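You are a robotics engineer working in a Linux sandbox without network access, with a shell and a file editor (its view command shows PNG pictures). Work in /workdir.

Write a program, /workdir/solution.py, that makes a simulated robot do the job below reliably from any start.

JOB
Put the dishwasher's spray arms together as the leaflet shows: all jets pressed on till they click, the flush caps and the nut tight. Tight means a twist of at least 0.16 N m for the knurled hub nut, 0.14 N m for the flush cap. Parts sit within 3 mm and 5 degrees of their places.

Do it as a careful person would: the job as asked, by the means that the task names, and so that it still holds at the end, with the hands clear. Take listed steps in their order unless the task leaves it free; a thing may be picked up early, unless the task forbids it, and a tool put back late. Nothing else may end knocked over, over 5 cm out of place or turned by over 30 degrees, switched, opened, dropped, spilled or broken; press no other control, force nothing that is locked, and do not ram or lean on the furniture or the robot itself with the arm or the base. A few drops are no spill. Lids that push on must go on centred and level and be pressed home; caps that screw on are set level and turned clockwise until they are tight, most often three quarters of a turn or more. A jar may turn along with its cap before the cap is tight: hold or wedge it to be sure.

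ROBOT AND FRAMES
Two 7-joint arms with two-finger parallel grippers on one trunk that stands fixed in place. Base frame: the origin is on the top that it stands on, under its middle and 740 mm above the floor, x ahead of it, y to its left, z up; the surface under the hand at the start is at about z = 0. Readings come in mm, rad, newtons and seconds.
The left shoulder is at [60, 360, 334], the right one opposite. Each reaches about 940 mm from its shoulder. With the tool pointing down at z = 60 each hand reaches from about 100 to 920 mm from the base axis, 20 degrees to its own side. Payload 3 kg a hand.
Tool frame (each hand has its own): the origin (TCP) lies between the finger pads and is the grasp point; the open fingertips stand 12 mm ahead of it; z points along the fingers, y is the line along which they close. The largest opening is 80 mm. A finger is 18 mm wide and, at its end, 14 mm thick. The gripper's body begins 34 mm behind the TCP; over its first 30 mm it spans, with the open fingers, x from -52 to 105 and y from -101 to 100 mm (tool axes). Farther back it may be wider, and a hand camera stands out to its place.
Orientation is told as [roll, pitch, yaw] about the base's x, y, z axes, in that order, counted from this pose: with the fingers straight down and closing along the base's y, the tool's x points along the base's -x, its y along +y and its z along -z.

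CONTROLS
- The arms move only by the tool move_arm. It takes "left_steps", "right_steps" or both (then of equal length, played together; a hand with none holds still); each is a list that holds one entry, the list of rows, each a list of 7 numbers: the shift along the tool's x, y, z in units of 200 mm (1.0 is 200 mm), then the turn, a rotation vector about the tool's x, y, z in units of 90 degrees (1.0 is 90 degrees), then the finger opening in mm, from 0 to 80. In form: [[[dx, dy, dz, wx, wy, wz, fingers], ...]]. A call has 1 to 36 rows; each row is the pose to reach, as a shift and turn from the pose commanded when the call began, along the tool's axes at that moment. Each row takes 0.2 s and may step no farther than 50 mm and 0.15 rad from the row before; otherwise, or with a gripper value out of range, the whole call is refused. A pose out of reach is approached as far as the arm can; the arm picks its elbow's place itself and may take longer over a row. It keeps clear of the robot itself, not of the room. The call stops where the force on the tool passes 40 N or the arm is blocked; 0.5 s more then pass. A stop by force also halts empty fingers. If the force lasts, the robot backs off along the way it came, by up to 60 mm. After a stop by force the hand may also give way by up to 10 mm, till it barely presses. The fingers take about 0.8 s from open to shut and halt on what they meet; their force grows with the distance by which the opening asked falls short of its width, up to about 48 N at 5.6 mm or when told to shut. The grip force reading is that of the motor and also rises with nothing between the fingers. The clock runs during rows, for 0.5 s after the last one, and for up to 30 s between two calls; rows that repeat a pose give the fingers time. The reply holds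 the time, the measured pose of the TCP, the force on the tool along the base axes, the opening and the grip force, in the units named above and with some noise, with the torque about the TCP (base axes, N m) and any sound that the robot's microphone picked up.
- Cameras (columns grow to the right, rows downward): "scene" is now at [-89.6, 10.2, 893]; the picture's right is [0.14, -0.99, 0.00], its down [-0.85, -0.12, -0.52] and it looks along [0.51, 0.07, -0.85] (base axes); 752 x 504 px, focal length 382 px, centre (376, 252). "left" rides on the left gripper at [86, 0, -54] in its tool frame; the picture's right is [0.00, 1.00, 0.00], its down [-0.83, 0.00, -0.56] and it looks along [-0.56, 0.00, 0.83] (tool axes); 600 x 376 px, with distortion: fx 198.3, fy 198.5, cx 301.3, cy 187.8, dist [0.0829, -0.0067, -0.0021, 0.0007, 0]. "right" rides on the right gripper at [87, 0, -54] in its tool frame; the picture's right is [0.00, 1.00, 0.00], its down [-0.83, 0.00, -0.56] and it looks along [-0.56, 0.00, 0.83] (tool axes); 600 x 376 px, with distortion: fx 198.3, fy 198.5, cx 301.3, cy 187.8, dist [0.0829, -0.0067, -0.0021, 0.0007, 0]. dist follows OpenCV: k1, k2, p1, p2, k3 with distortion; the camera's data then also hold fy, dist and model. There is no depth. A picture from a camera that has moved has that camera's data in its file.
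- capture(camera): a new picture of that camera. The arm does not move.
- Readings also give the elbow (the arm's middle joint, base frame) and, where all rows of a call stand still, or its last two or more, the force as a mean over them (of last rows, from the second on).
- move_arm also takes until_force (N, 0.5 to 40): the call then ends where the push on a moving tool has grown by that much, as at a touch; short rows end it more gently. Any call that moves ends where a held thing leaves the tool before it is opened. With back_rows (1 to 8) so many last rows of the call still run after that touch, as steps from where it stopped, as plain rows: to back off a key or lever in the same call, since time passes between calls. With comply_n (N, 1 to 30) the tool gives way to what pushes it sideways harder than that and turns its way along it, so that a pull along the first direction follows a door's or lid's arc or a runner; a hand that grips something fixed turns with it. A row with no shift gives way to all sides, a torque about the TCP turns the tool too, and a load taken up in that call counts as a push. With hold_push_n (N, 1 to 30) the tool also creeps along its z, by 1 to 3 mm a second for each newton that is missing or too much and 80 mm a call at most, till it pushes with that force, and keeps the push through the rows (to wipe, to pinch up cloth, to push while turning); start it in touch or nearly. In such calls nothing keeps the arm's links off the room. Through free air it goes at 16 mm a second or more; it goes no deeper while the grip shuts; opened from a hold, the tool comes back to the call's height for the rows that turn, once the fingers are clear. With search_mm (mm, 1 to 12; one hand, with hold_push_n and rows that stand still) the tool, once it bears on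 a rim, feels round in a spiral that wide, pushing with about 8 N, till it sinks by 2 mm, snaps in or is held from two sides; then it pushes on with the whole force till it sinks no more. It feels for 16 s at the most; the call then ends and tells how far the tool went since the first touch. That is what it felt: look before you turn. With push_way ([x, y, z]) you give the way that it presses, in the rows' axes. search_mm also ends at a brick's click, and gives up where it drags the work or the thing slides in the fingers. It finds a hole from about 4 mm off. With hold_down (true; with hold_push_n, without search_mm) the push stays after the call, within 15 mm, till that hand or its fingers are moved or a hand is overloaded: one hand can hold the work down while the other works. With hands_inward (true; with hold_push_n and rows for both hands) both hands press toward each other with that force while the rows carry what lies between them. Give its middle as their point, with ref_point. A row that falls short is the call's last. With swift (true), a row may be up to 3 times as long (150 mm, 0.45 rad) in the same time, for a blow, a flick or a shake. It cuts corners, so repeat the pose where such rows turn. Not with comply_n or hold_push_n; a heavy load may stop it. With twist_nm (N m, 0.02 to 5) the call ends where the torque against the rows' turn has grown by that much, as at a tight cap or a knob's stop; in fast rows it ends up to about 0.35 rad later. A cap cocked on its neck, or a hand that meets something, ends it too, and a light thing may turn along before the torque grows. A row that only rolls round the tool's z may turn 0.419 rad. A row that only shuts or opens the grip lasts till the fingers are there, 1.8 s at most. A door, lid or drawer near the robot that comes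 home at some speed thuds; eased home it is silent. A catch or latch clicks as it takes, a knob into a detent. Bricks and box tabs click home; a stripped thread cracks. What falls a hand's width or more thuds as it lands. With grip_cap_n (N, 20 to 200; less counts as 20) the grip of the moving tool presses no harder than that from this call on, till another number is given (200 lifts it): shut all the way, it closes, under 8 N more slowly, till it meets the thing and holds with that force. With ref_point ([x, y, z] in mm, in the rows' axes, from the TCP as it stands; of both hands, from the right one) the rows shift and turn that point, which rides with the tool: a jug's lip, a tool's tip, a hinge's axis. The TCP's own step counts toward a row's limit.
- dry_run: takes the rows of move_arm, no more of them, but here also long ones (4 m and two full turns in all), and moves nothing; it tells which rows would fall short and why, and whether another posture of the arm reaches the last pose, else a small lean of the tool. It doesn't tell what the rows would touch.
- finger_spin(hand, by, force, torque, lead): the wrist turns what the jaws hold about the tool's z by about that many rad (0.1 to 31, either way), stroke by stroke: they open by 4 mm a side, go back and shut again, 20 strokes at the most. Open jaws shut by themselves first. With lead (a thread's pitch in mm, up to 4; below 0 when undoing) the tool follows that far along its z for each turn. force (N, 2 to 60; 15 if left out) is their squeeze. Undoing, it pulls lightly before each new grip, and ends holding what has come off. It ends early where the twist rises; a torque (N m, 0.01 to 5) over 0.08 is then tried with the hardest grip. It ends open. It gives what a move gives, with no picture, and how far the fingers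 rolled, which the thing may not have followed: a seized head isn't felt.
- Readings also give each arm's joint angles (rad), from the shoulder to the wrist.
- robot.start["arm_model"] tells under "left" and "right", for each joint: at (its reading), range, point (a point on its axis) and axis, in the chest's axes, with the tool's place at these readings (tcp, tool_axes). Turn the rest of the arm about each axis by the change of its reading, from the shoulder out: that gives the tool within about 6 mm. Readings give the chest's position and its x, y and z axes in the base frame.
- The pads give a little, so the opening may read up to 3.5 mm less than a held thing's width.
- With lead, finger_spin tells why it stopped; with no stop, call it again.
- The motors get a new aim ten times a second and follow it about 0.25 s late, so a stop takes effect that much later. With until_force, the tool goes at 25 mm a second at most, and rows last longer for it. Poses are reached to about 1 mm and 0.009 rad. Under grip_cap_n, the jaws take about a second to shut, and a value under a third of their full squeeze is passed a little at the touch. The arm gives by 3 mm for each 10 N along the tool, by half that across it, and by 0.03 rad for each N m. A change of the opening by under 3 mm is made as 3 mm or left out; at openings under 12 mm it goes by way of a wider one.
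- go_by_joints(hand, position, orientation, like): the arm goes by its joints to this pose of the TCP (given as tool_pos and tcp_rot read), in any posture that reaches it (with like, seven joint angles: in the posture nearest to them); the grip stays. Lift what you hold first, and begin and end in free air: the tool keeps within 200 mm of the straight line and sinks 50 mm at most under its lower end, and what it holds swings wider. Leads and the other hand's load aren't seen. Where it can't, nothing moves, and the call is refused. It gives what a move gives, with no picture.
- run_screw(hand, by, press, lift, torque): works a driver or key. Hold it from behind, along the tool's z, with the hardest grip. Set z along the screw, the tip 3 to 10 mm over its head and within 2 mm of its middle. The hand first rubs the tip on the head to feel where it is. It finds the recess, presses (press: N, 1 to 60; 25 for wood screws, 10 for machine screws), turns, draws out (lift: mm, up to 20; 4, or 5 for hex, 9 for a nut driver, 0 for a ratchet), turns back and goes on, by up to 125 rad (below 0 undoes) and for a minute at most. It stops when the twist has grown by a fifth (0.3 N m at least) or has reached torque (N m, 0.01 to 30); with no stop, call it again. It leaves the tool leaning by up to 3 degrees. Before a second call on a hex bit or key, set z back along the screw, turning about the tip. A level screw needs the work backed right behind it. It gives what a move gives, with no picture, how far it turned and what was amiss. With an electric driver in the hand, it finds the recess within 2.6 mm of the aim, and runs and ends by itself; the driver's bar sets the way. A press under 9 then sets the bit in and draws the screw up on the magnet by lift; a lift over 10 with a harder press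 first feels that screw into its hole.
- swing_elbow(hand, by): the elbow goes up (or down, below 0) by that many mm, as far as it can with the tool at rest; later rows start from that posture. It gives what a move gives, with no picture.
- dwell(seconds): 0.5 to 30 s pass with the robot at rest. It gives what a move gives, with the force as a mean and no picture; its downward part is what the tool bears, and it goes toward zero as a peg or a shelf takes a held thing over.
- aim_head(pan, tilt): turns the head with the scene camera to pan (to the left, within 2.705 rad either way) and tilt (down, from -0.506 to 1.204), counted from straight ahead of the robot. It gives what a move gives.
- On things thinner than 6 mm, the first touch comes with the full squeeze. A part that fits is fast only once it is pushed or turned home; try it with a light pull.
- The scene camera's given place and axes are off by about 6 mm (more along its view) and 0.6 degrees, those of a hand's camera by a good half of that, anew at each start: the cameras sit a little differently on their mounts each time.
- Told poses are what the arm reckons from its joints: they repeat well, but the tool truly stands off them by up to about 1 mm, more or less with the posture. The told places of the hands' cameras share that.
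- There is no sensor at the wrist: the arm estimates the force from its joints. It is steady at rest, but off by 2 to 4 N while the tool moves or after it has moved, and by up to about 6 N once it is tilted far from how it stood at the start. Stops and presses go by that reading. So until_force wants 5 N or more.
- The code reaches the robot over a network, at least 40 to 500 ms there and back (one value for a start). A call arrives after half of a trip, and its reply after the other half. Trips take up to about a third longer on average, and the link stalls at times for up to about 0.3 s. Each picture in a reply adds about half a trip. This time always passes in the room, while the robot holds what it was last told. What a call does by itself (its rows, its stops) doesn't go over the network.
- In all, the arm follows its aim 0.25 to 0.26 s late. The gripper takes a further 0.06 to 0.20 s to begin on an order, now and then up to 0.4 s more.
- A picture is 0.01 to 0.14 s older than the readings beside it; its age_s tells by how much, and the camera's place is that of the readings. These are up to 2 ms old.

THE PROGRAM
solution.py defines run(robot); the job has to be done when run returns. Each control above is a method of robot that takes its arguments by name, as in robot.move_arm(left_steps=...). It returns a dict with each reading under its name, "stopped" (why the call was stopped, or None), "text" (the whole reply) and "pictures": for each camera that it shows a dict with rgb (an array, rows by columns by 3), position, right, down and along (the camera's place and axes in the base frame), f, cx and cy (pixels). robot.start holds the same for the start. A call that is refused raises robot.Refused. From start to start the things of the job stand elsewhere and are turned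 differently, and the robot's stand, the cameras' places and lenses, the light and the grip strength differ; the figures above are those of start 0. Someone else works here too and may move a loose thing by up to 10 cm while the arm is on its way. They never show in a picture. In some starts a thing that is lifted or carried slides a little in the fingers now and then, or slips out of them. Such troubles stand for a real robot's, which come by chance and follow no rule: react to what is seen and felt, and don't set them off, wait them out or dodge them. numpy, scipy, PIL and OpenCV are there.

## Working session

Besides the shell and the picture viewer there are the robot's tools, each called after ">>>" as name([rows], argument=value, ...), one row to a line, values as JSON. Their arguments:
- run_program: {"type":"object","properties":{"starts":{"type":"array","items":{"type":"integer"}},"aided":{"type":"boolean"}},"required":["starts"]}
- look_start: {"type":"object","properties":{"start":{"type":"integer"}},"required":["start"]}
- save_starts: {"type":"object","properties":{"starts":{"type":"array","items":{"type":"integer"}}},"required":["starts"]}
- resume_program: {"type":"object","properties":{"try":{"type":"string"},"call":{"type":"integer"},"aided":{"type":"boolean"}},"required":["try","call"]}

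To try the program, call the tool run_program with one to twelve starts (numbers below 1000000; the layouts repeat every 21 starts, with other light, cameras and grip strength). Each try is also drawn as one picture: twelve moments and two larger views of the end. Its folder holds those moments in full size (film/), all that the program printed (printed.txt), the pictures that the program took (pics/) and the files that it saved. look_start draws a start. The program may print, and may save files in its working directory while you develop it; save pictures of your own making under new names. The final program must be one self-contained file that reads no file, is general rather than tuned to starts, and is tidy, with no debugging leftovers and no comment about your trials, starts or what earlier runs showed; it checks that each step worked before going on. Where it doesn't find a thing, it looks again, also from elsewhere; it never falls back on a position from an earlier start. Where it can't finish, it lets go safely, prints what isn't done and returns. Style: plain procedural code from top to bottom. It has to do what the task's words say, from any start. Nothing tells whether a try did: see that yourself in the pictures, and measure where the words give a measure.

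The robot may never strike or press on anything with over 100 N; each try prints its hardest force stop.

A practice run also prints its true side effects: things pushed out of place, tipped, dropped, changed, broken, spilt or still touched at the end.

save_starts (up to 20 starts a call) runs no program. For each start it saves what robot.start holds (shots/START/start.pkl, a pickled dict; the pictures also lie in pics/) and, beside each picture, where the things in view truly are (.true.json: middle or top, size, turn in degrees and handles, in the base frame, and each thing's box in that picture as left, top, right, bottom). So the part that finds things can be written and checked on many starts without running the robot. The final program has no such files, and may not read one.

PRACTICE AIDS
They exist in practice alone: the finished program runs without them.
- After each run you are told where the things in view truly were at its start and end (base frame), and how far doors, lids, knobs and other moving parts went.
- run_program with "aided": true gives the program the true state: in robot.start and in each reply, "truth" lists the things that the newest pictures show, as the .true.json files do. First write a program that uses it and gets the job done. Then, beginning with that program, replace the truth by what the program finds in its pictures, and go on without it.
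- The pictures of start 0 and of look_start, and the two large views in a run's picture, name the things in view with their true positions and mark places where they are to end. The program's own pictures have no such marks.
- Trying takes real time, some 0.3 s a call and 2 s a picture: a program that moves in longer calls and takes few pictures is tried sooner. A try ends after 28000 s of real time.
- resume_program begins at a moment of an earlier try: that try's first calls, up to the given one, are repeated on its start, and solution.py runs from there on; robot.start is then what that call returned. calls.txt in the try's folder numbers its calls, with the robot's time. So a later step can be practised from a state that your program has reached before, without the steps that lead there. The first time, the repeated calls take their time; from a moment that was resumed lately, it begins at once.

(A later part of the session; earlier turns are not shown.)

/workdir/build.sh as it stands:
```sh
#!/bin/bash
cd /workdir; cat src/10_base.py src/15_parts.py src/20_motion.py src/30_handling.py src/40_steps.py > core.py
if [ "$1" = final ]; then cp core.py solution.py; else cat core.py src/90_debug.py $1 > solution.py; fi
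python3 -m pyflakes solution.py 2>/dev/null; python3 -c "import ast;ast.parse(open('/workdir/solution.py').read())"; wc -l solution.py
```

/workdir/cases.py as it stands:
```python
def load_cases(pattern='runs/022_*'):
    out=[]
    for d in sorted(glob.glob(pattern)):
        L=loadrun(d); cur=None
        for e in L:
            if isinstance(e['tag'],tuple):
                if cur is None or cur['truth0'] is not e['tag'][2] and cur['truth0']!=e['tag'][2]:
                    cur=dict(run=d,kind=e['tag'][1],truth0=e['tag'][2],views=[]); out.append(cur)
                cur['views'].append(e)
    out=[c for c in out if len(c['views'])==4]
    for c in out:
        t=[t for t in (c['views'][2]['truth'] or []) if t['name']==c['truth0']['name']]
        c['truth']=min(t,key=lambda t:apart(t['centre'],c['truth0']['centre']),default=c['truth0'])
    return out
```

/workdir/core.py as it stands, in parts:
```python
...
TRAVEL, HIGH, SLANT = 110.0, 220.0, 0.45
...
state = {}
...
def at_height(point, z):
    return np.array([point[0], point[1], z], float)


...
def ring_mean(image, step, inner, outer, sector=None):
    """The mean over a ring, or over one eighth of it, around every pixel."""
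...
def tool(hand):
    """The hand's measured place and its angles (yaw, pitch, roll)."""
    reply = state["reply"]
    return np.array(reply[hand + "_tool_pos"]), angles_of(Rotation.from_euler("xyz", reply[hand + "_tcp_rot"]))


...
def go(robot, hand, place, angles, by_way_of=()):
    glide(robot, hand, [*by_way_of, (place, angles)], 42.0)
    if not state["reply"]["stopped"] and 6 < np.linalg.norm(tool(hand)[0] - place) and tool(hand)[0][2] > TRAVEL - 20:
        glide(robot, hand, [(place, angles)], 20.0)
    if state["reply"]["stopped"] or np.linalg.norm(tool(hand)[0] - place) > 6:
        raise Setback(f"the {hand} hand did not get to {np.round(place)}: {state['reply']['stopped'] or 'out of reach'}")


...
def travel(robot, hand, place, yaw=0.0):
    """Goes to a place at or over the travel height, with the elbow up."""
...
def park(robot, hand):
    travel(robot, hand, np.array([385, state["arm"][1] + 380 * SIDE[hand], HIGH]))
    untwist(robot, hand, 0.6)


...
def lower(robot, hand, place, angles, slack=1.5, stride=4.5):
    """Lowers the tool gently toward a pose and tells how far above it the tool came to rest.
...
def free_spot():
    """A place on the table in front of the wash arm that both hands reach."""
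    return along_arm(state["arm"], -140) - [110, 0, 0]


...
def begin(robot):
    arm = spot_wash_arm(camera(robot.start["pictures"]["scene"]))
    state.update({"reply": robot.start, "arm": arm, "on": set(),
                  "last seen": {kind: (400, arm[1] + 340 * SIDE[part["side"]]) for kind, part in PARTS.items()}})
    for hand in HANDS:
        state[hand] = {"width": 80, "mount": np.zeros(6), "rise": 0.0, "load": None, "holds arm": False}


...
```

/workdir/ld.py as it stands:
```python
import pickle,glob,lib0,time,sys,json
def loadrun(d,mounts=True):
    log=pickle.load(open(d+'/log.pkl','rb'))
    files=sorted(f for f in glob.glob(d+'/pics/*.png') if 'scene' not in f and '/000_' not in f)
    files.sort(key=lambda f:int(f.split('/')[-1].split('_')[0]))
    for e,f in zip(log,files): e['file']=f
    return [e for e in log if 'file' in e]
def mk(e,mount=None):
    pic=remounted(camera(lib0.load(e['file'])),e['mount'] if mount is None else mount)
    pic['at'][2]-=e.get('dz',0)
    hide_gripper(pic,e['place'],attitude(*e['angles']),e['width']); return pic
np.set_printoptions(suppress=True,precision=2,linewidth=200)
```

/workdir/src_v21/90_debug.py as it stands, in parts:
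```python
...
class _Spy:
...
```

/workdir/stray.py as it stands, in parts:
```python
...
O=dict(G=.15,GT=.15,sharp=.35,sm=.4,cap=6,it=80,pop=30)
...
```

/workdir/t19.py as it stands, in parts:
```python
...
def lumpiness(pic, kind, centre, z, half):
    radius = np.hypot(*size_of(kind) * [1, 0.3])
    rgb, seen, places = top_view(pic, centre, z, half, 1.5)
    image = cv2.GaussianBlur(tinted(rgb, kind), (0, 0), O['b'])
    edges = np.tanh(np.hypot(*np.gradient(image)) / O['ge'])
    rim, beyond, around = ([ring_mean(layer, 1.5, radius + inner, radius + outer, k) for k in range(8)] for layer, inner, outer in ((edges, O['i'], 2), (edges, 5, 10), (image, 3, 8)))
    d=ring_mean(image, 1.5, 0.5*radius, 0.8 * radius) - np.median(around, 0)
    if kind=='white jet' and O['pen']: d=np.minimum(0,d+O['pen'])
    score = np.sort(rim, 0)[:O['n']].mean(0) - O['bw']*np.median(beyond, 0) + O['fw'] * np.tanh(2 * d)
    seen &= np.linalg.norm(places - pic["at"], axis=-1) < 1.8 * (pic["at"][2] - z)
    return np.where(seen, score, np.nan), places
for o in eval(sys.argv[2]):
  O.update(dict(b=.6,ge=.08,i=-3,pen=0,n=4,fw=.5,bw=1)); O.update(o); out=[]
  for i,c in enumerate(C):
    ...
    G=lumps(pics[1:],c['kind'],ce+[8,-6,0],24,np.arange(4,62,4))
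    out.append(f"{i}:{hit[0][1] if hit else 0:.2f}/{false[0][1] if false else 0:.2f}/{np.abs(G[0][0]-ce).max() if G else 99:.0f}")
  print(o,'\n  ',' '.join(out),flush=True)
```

View /workdir/v/a.png

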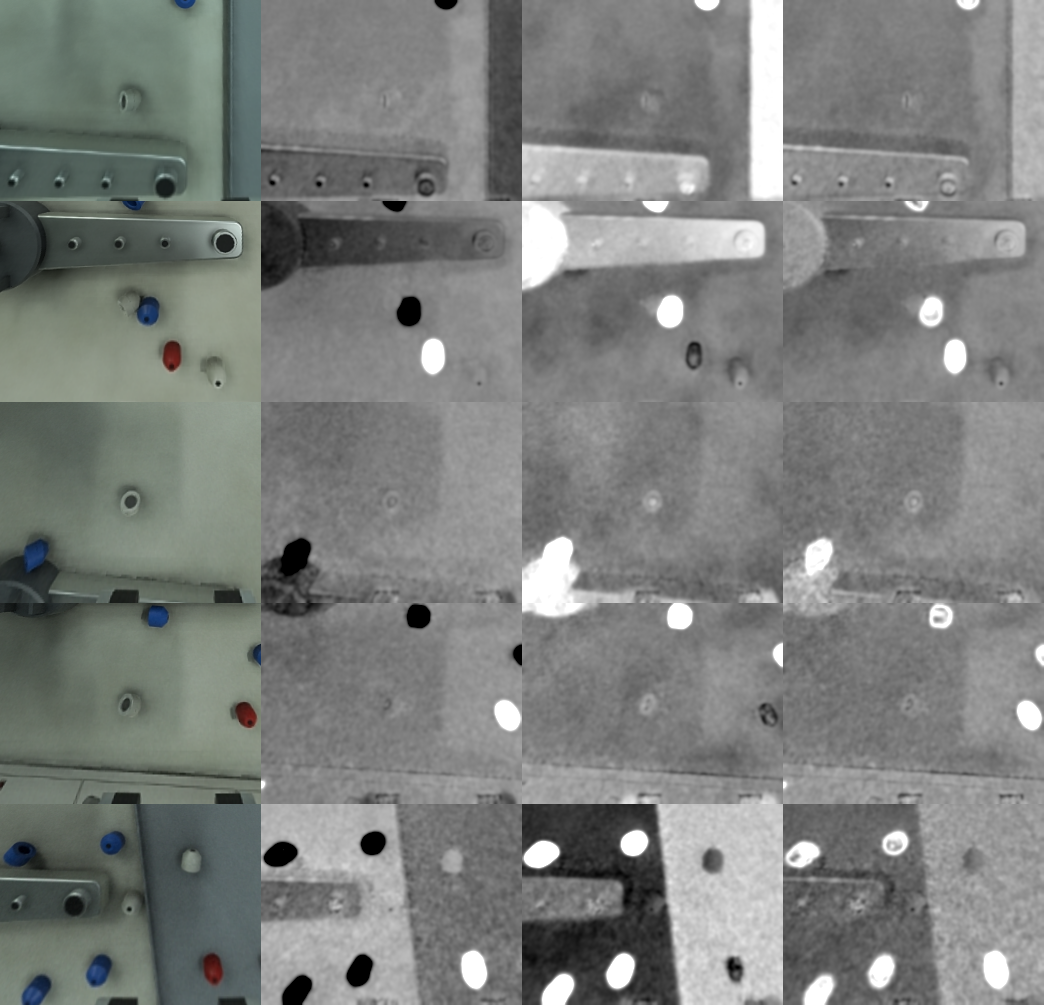

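```bash
cd /workdir && python3 - <<'E'
s=open('t19.py').read()
a=s.index("    edges = np.tanh"); b=s.index("    seen &=")
s=s[:a]+'''    slope = np.gradient(image); slope = slope[0] + 1j * slope[1]
    slope /= np.abs(slope) + O['ge']
    def corner(i,o):
        return np.sqrt(np.maximum(0,ring_mean(np.abs(slope) ** 2, 1.5, i,o) - np.hypot(*(ring_mean(part, 1.5, i,o) for part in ((slope ** 2).real, (slope ** 2).imag)))))
    around=[ring_mean(image, 1.5, radius + 3, radius + 8, k) for k in range(8)]
    d=ring_mean(image, 1.5, 0.5*radius, 0.8 * radius) - np.median(around, 0)
    if kind=='white jet' and O['pen']: d=np.minimum(0,d+O['pen'])
    score = corner(0,radius+O['i']) - O['bw']*corner(radius+5,radius+12) + O['fw'] * np.tanh(2 * d)
'''+s[b:]
open('t19.py','w').write(s)
E
python3 t19.py 'white jet' '[dict(i=1,ge=g,pen=p,bw=bw,fw=fw) for g in (.04,.1) for p,fw in ((0,.25),(.2,.5)) for bw in (1,.6)]'
```

```text
{'i': 1, 'ge': 0.04, 'pen': 0, 'bw': 1, 'fw': 0.25} 
   4:0.30/0.19/7 5:0.00/0.33/7 15:0.20/0.22/5 16:0.32/0.16/3 24:0.15/0.29/4 25:0.25/0.29/7 33:0.28/0.30/3 34:0.22/0.20/3 43:0.22/0.19/7 44:0.16/0.31/3
{'i': 1, 'ge': 0.04, 'pen': 0, 'bw': 0.6, 'fw': 0.25} 
   4:0.43/0.26/7 5:0.19/0.39/7 15:0.29/0.36/5 16:0.43/0.27/3 24:0.28/0.38/4 25:0.37/0.38/7 33:0.38/0.40/3 34:0.34/0.30/3 43:0.32/0.33/7 44:0.27/0.42/3
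{'i': 1, 'ge': 0.04, 'pen': 0.2, 'bw': 1, 'fw': 0.5} 
   4:0.00/0.26/7 5:0.16/0.37/7 15:0.24/0.17/3 16:0.23/0.22/3 24:0.14/0.30/8 25:0.18/0.28/7 33:0.27/0.25/9 34:0.20/0.24/5 43:0.25/0.20/3 44:0.22/0.30/2
{'i': 1, 'ge': 0.04, 'pen': 0.2, 'bw': 0.6, 'fw': 0.5} 
   4:0.00/0.34/7 5:0.26/0.42/7 15:0.32/0.28/2 16:0.34/0.34/3 24:0.27/0.38/8 25:0.30/0.37/7 33:0.36/0.35/9 34:0.31/0.32/4 43:0.36/0.30/3 44:0.31/0.38/3
{'i': 1, 'ge': 0.1, 'pen': 0, 'bw': 1, 'fw': 0.25} 
   4:0.31/0.15/3 5:0.00/0.28/7 15:0.16/0.20/5 16:0.31/0.12/3 24:0.11/0.24/4 25:0.26/0.25/7 33:0.26/0.28/3 34:0.20/0.16/3 43:0.22/0.20/7 44:0.15/0.31/5
{'i': 1, 'ge': 0.1, 'pen': 0, 'bw': 0.6, 'fw': 0.25} 
   4:0.39/0.20/3 5:0.13/0.32/7 15:0.21/0.30/3 16:0.37/0.19/3 24:0.20/0.30/4 25:0.33/0.31/7 33:0.33/0.34/3 34:0.28/0.22/3 43:0.28/0.28/7 44:0.21/0.38/5
{'i': 1, 'ge': 0.1, 'pen': 0.2, 'bw': 1, 'fw': 0.5} 
   4:0.00/0.14/3 5:0.12/0.31/3 15:0.19/0.14/2 16:0.22/0.18/3 24:0.13/0.24/8 25:0.20/0.23/7 33:0.22/0.21/3 34:0.17/0.20/4 43:0.25/0.15/3 44:0.20/0.26/2
{'i': 1, 'ge': 0.1, 'pen': 0.2, 'bw': 0.6, 'fw': 0.5} 
   4:0.00/0.19/3 5:0.20/0.34/3 15:0.24/0.20/2 16:0.28/0.27/3 24:0.22/0.28/5 25:0.26/0.28/7 33:0.27/0.27/3 34:0.24/0.25/4 43:0.31/0.22/3 44:0.25/0.31/2
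```

```bash
cd /workdir && python3 t19.py 'blue jet,red jet,flush cap,hub nut,washer,hub seal,white jet' '[dict(i=1,ge=.06,pen=0,bw=.7,fw=.3),dict(i=2,ge=.06,pen=0,bw=.7,fw=.5)]'; cat > /tmp/probe.py <<'E'
def run(robot):
    robot = _Spy(robot); begin(robot)
    park(robot, 'right'); state['left']['width'] = 31
    spot = free_spot(); print(spot)
    for pitch in (0, -0.35, -0.45, -0.55, -0.65, 0.7, 0.8, 0.9, 1.0, 1.1, 1.25):
        try:
            a = np.array([0, pitch, 0])
            travel(robot, 'left', at_height(spot, TRAVEL))
            go(robot, 'left', at_height(spot, 60), a)
            lower(robot, 'left', at_height(spot, 3), a, slack=100, stride=2.0)
            print('PROBE', pitch, tool('left')[0], 'finger limit', round(12.4 * np.cos(pitch) + 9 * abs(np.sin(pitch)), 1), state['reply']['left_torque'], state['reply']['left_joint angles'])
            go(robot, 'left', at_height(spot, 60), a)
        except Setback as e: print('PROBE', pitch, e)
E
./build.sh /tmp/probe.py
```

```text
{'i': 1, 'ge': 0.06, 'pen': 0, 'bw': 0.7, 'fw': 0.3} 
   0:0.48/0.31/1 1:0.64/0.13/1 2:0.47/0.49/6 3:0.54/0.48/3 4:0.42/0.22/3 5:0.13/0.35/7 6:0.57/0.48/2 7:0.00/0.49/12 8:0.42/0.47/15 9:0.43/0.42/11 10:0.31/0.36/2 11:0.61/0.41/2 12:0.71/0.17/2 13:0.76/0.17/2 14:0.66/0.00/3 15:0.24/0.33/5 16:0.41/0.21/3 17:0.66/0.28/3 18:0.56/0.54/9 19:0.63/0.46/3 20:0.31/0.37/2 21:0.68/0.15/2 22:0.52/0.13/2 23:0.67/0.13/1 24:0.23/0.33/4 25:0.35/0.35/7 26:0.52/0.19/3 27:0.00/0.48/9 28:0.55/0.10/2 29:0.62/0.50/2 30:0.65/0.54/2 31:0.58/0.14/1 32:0.60/0.46/4 33:0.35/0.38/3 34:0.29/0.26/3 35:0.64/0.19/3 36:0.43/0.47/19 37:0.58/0.46/9 38:0.56/0.22/13 39:0.33/0.36/2 40:0.59/0.23/2 41:0.67/0.14/2 42:0.62/0.18/2 43:0.28/0.30/7 44:0.22/0.41/5 45:0.00/0.25/3 46:0.58/0.61/9 47:0.66/0.48/5 48:0.35/0.30/2
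{'i': 2, 'ge': 0.06, 'pen': 0, 'bw': 0.7, 'fw': 0.5} 
   0:0.64/0.21/1 1:0.80/0.14/1 2:0.61/0.00/2 3:0.69/0.21/2 4:0.53/0.29/3 5:0.00/0.36/7 6:0.74/0.61/2 7:0.00/0.55/12 8:0.57/0.59/11 9:0.55/0.52/3 10:0.34/0.45/2 11:0.77/0.51/2 12:0.86/0.23/2 13:0.91/0.21/2 14:0.82/0.11/2 15:0.23/0.43/7 16:0.47/0.28/3 17:0.82/0.17/3 18:0.73/0.66/9 19:0.79/0.53/3 20:0.38/0.43/2 21:0.84/0.15/2 22:0.67/0.15/2 23:0.83/0.14/1 24:0.27/0.36/4 25:0.42/0.39/7 26:0.69/0.21/3 27:0.00/0.59/9 28:0.68/0.12/2 29:0.78/0.38/2 30:0.80/0.64/2 31:0.73/0.15/1 32:0.73/0.53/4 33:0.47/0.48/3 34:0.38/0.36/3 35:0.80/0.16/3 36:0.57/0.58/15 37:0.72/0.60/9 38:0.73/0.24/5 39:0.39/0.43/2 40:0.75/0.29/2 41:0.83/0.15/2 42:0.79/0.13/2 43:0.27/0.39/7 44:0.16/0.53/7 45:0.00/0.14/3 46:0.72/0.74/9 47:0.81/0.58/5 48:0.36/0.39/6
1111 solution.py
```

>>> run_program(starts=[61], aided=true)

```text
start 61: the program ran to its end; ended at 111 s after 45 calls; force stops 0; side effects: none; picture: runs/025_start61/film.png
truly, at the start (base frame, mm): wash arm middle [425.0, -75.0, 34.0], turned -95.0 degrees; hub seal middle [359.0, -468.0, 14.0], turned -90.0 degrees; rinse arm middle [471.0, -391.0, 15.0], turned -90.0 degrees; bearing washer middle [413.0, -468.0, 14.0], turned -90.0 degrees; knurled hub nut middle [471.0, -468.0, 11.0], turned -90.0 degrees; blue wash jet middle [319.0, 359.0, 13.0], turned -93.0 degrees; blue wash jet middle [459.0, 255.0, 13.0], turned -105.0 degrees; blue wash jet middle [376.0, 355.0, 13.0], turned -93.0 degrees; blue wash jet middle [536.0, 255.0, 13.0], turned 96.0 degrees; blue wash jet middle [433.0, 352.0, 13.0], turned -93.0 degrees; blue wash jet middle [536.0, 123.0, 9.0], turned -89.0 degrees; flush cap middle [531.0, -468.0, 11.0], turned -90.0 degrees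; flush cap middle [589.0, -468.0, 11.0], turned -90.0 degrees; red rinse jet middle [491.0, 349.0, 13.0], turned -93.0 degrees; white rinse jet middle [568.0, 75.0, 9.0], turned -143.0 degrees; white rinse jet middle [548.0, 345.0, 13.0], turned -93.0 degrees
truly, at the end (base frame, mm): wash arm middle [426.0, -76.0, 34.0], turned -95.0 degrees; hub seal middle [359.0, -468.0, 14.0], turned -90.0 degrees; rinse arm middle [471.0, -391.0, 15.0], turned -90.0 degrees; bearing washer middle [413.0, -468.0, 14.0], turned -90.0 degrees; knurled hub nut middle [471.0, -468.0, 11.0], turned -90.0 degrees; blue wash jet middle [319.0, 359.0, 13.0], turned -93.0 degrees; blue wash jet middle [536.0, 255.0, 13.0], turned 96.0 degrees; blue wash jet middle [536.0, 123.0, 9.0], turned -89.0 degrees; flush cap middle [531.0, -468.0, 11.0], turned -90.0 degrees; flush cap middle [589.0, -468.0, 11.0], turned -90.0 degrees; white rinse jet middle [568.0, 75.0, 9.0], turned -143.0 degrees; white rinse jet middle [548.0, 345.0, 13.0], turned -93.0 degrees; red rinse jet middle [557.0, 176.0, 9.0], turned -140.0 degrees; grey arm tray middle [471.0, -433.0, 6.0], turned -90.0 degrees; spray arm leaflet middle [706.0, -89.0, 133.0], turned -88.0 degrees
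.7 gf=0.5
PROBE -0.35 [ 296.6 -215.5   14.4] finger limit 14.7 [0.1, 0.04, 0.04] [1.216, 0.723, -0.017, 1.923, -0.737, 0.473, 1.862]
[   30.9 #12] lower  left [ 297.37 -215.23    3.  ] [ 0.   -0.45  0.  ] -> 11.90 p=[ 296.6 -215.3   14.9] F=[-0.4, -0.5, 1.7] Tz=0.1 w=30.7 gf=0.0
PROBE -0.45 [ 296.6 -215.3   14.9] finger limit 15.1 [0.07, 0.27, 0.1] [1.293, 0.728, -0.079, 1.916, -0.862, 0.504, 2.005]
[   40.9 #16] lower  left [ 297.37 -215.23    3.  ] [ 0.   -0.55  0.  ] -> 11.90 p=[ 296.6 -215.5   14.9] F=[1.1, -0.3, -0.2] Tz=0.1 w=30.7 gf=0.0
PROBE -0.55 [ 296.6 -215.5   14.9] finger limit 15.3 [0.2, 0.1, 0.1] [1.48, 0.75, -0.253, 1.923, -0.852, 0.482, 2.072]
[   50.5 #20] lower  left [ 297.37 -215.23    3.  ] [ 0.   -0.65  0.  ] -> 16.30 p=[ 297.  -215.1   19.3] F=[1.9, -0.6, 0.7] Tz=0.01 w=30.7 gf=0.2
PROBE -0.65 [ 297.  -215.1   19.3] finger limit 15.3 [0.05, 0.25, 0.01] [1.929, 0.899, -0.679, 1.976, -0.4, 0.353, 1.852]
[   60.6 #24] lower  left [ 297.37 -215.23    3.  ] [0.  0.7 0. ] -> 12.00 p=[ 298.  -215.5   15. ] F=[0.6, 0.3, 1.3] Tz=0.16 w=30.7 gf=0.7
PROBE 0.7 [ 298.  -215.5   15. ] finger limit 15.3 [0.04, -0.09, 0.16] [0.918, 0.922, 0.134, 1.534, 0.524, 1.145, 0.691]
[   71.0 #28] lower  left [ 297.37 -215.23    3.  ] [0.  0.8 0. ] -> 12.00 p=[ 297.7 -214.5   15. ] F=[0.3, -0.2, 0.9] Tz=0.07 w=30.7 gf=0.0
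PROBE 0.8 [ 297.7 -214.5   15. ] finger limit 15.1 [0.13, -0.13, 0.07] [0.874, 0.972, 0.162, 1.47, 0.552, 1.241, 0.674]
[   81.6 #32] lower  left [ 297.37 -215.23    3.  ] [0.  0.9 0. ] -> 11.50 p=[ 297.8 -215.4   14.5] F=[0.5, 0.8, 1.6] Tz=0.2 w=30.7 gf=0.0
PROBE 0.9 [ 297.8 -215.4   14.5] finger limit 14.8 [0.06, -0.01, 0.2] [0.838, 1.037, 0.188, 1.382, 0.564, 1.347, 0.679]
[   92.1 #36] lower  left [ 297.37 -215.23    3.  ] [0. 1. 0.] -> 17.70 p=[ 297.7 -216.1   20.7] F=[0.4, 1.5, 1.9] Tz=0.14 w=30.7 gf=0.1
PROBE 1.0 [ 297.7 -216.1   20.7] finger limit 14.3 [-0.1, -0.2, 0.14] [0.801, 1.079, 0.218, 1.323, 0.581, 1.431, 0.675]
[  101.5 #40] lower  left [ 297.37 -215.23    3.  ] [0.  1.1 0. ] -> 26.70 p=[ 297.2 -215.1   29.7] F=[-2.0, 0.5, 4.5] Tz=0.23 w=30.7 gf=0.1
PROBE 1.1 [ 297.2 -215.1   29.7] finger limit 13.6 [0.09, -0.49, 0.23] [0.75, 1.131, 0.271, 1.253, 0.578, 1.529, 0.702]
[  110.0 #44] lower  left [ 297.37 -215.23    3.  ] [0.   1.25 0.  ] -> 39.60 p=[ 298.5 -215.1   42.6] F=[0.7, 0.1, 0.2] Tz=0.14 w=30.7 gf=0.2
PROBE 1.25 [ 298.5 -215.1   42.6] finger limit 12.5 [0.04, -0.09, 0.14] [0.7, 1.223, 0.332, 1.131, 0.593, 1.676, 0.742]
```

```bash
cd /workdir && grep "PROBE\|EVENT" runs/025_start61/printed.txt | cut -c1-260
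```

```text
PROBE 0 [ 296.8 -215.5   12.3] finger limit 12.4 [-0.01, 0.0, 0.02] [0.92, 0.761, 0.255, 1.88, -0.342, 0.543, 1.403]
PROBE -0.35 [ 296.6 -215.5   14.4] finger limit 14.7 [0.1, 0.04, 0.04] [1.216, 0.723, -0.017, 1.923, -0.737, 0.473, 1.862]
PROBE -0.45 [ 296.6 -215.3   14.9] finger limit 15.1 [0.07, 0.27, 0.1] [1.293, 0.728, -0.079, 1.916, -0.862, 0.504, 2.005]
PROBE -0.55 [ 296.6 -215.5   14.9] finger limit 15.3 [0.2, 0.1, 0.1] [1.48, 0.75, -0.253, 1.923, -0.852, 0.482, 2.072]
PROBE -0.65 [ 297.  -215.1   19.3] finger limit 15.3 [0.05, 0.25, 0.01] [1.929, 0.899, -0.679, 1.976, -0.4, 0.353, 1.852]
PROBE 0.7 [ 298.  -215.5   15. ] finger limit 15.3 [0.04, -0.09, 0.16] [0.918, 0.922, 0.134, 1.534, 0.524, 1.145, 0.691]
PROBE 0.8 [ 297.7 -214.5   15. ] finger limit 15.1 [0.13, -0.13, 0.07] [0.874, 0.972, 0.162, 1.47, 0.552, 1.241, 0.674]
PROBE 0.9 [ 297.8 -215.4   14.5] finger limit 14.8 [0.06, -0.01, 0.2] [0.838, 1.037, 0.188, 1.382, 0.564, 1.347, 0.679]
PROBE 1.0 [ 297.7 -216.1   20.7] finger limit 14.3 [-0.1, -0.2, 0.14] [0.801, 1.079, 0.218, 1.323, 0.581, 1.431, 0.675]
PROBE 1.1 [ 297.2 -215.1   29.7] finger limit 13.6 [0.09, -0.49, 0.23] [0.75, 1.131, 0.271, 1.253, 0.578, 1.529, 0.702]
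PROBE 1.25 [ 298.5 -215.1   42.6] finger limit 12.5 [0.04, -0.09, 0.14] [0.7, 1.223, 0.332, 1.131, 0.593, 1.676, 0.742]
```

```bash
cd /workdir && python3 - <<'E'
s=open('t19.py').read()
a=s.index("    slope = np.gradient"); b=s.index("    seen &=")
s=s[:a]+'''    slope = np.gradient(image); slope = slope[0] + 1j * slope[1]
    slope /= np.abs(slope) + O['ge']
    def corner(i,o):
        return np.sqrt(np.maximum(0,ring_mean(np.abs(slope) ** 2, 1.5, i,o) - np.hypot(*(ring_mean(part, 1.5, i,o) for part in ((slope ** 2).real, (slope ** 2).imag)))))
    around=[ring_mean(image, 1.5, radius + 2, radius + 7, k) for k in range(8)]
    face=[ring_mean(image, 1.5, radius-O['f0'], radius-O['f1'], k) for k in range(8)]
    d=np.sort(face,0)[O['k']] - np.median(around, 0)
    score = corner(max(0,radius-O['r']),radius+O['i']) - O['bw']*corner(radius+5,radius+12) + O['fw'] * np.tanh(O['g'] * d)
'''+s[b:]
s=s.replace("n=4,fw=.5,bw=1","n=4,fw=.4,bw=.7,f0=6,f1=2,k=1,r=9,g=2")
s=s.replace('''out.append(f"{i}:{hit[0][1] if hit else 0:.2f}/{false[0][1] if false else 0:.2f}/{np.abs(G[0][0]-ce).max() if G else 99:.0f}")''','''out.append((c['kind'],i,sum(f[1]>(hit[0][1] if hit else 0) for f in false),np.abs(G[0][0]-ce).max() if G else 99))''')
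s=s.replace('''print(o,'\\n  ',' '.join(out),flush=True)''','''print(o,'\\n  ',' '.join(f"{i}{k[0]}:r{r}/e{e:.0f}" for k,i,r,e in out if r>0 or e>5),flush=True)''')
open('t19.py','w').write(s)
E
python3 t19.py 'blue jet,red jet,flush cap,hub nut,washer,hub seal,white jet' '[dict(i=1,ge=.06),dict(i=1,ge=.06,r=5),dict(i=1,ge=.06,k=3),dict(i=1,ge=.06,g=1,fw=.6,k=2),dict(i=1,ge=.06,g=1,fw=.4,k=4,bw=1)]'
```

```text
{'i': 1, 'ge': 0.06} 
   4w:r0/e7 5w:r2/e7 7f:r0/e8 15w:r2/e4 18f:r0/e9 20w:r1/e2 24w:r3/e3 25w:r0/e7 27f:r0/e9 33w:r1/e3 37f:r0/e9 43w:r1/e3 44w:r16/e7 45r:r1/e3 46f:r0/e9
{'i': 1, 'ge': 0.06, 'r': 5} 
   4w:r0/e7 5w:r3/e7 7f:r0/e8 10w:r1/e2 15w:r2/e4 18f:r0/e9 20w:r2/e2 24w:r3/e3 25w:r0/e7 27f:r0/e9 43w:r2/e3 44w:r20/e5 45r:r2/e3
{'i': 1, 'ge': 0.06, 'k': 3} 
   3b:r0/e7 4w:r0/e7 5w:r1/e7 7f:r0/e12 8f:r1/e15 9h:r0/e7 10w:r2/e2 15w:r2/e7 18f:r0/e9 19h:r0/e7 20w:r3/e2 24w:r7/e4 25w:r0/e7 27f:r0/e9 33w:r2/e3 34w:r0/e7 36f:r2/e5 37f:r0/e9 38h:r0/e9 43w:r1/e4 44w:r16/e2 45r:r2/e3 46f:r1/e9
{'i': 1, 'ge': 0.06, 'g': 1, 'fw': 0.6, 'k': 2} 
   4w:r0/e7 5w:r1/e7 10w:r1/e2 15w:r1/e5 20w:r2/e2 24w:r4/e5 25w:r0/e7 27f:r0/e9 33w:r1/e7 43w:r1/e7 44w:r9/e2 45r:r2/e3
{'i': 1, 'ge': 0.06, 'g': 1, 'fw': 0.4, 'k': 4, 'bw': 1} 
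   0b:r1/e1 2b:r1/e2 3b:r0/e7 5w:r1/e7 7f:r9/e12 8f:r4/e15 9h:r0/e11 10w:r1/e2 11h:r0/e6 15w:r2/e5 18f:r0/e9 19h:r0/e7 20w:r8/e2 24w:r12/e4 25w:r1/e7 27f:r17/e9 33w:r1/e3 34w:r1/e7 36f:r4/e5 37f:r0/e9 38h:r0/e13 39w:r2/e2 44w:r9/e2 45r:r1/e3 46f:r1/e9
```

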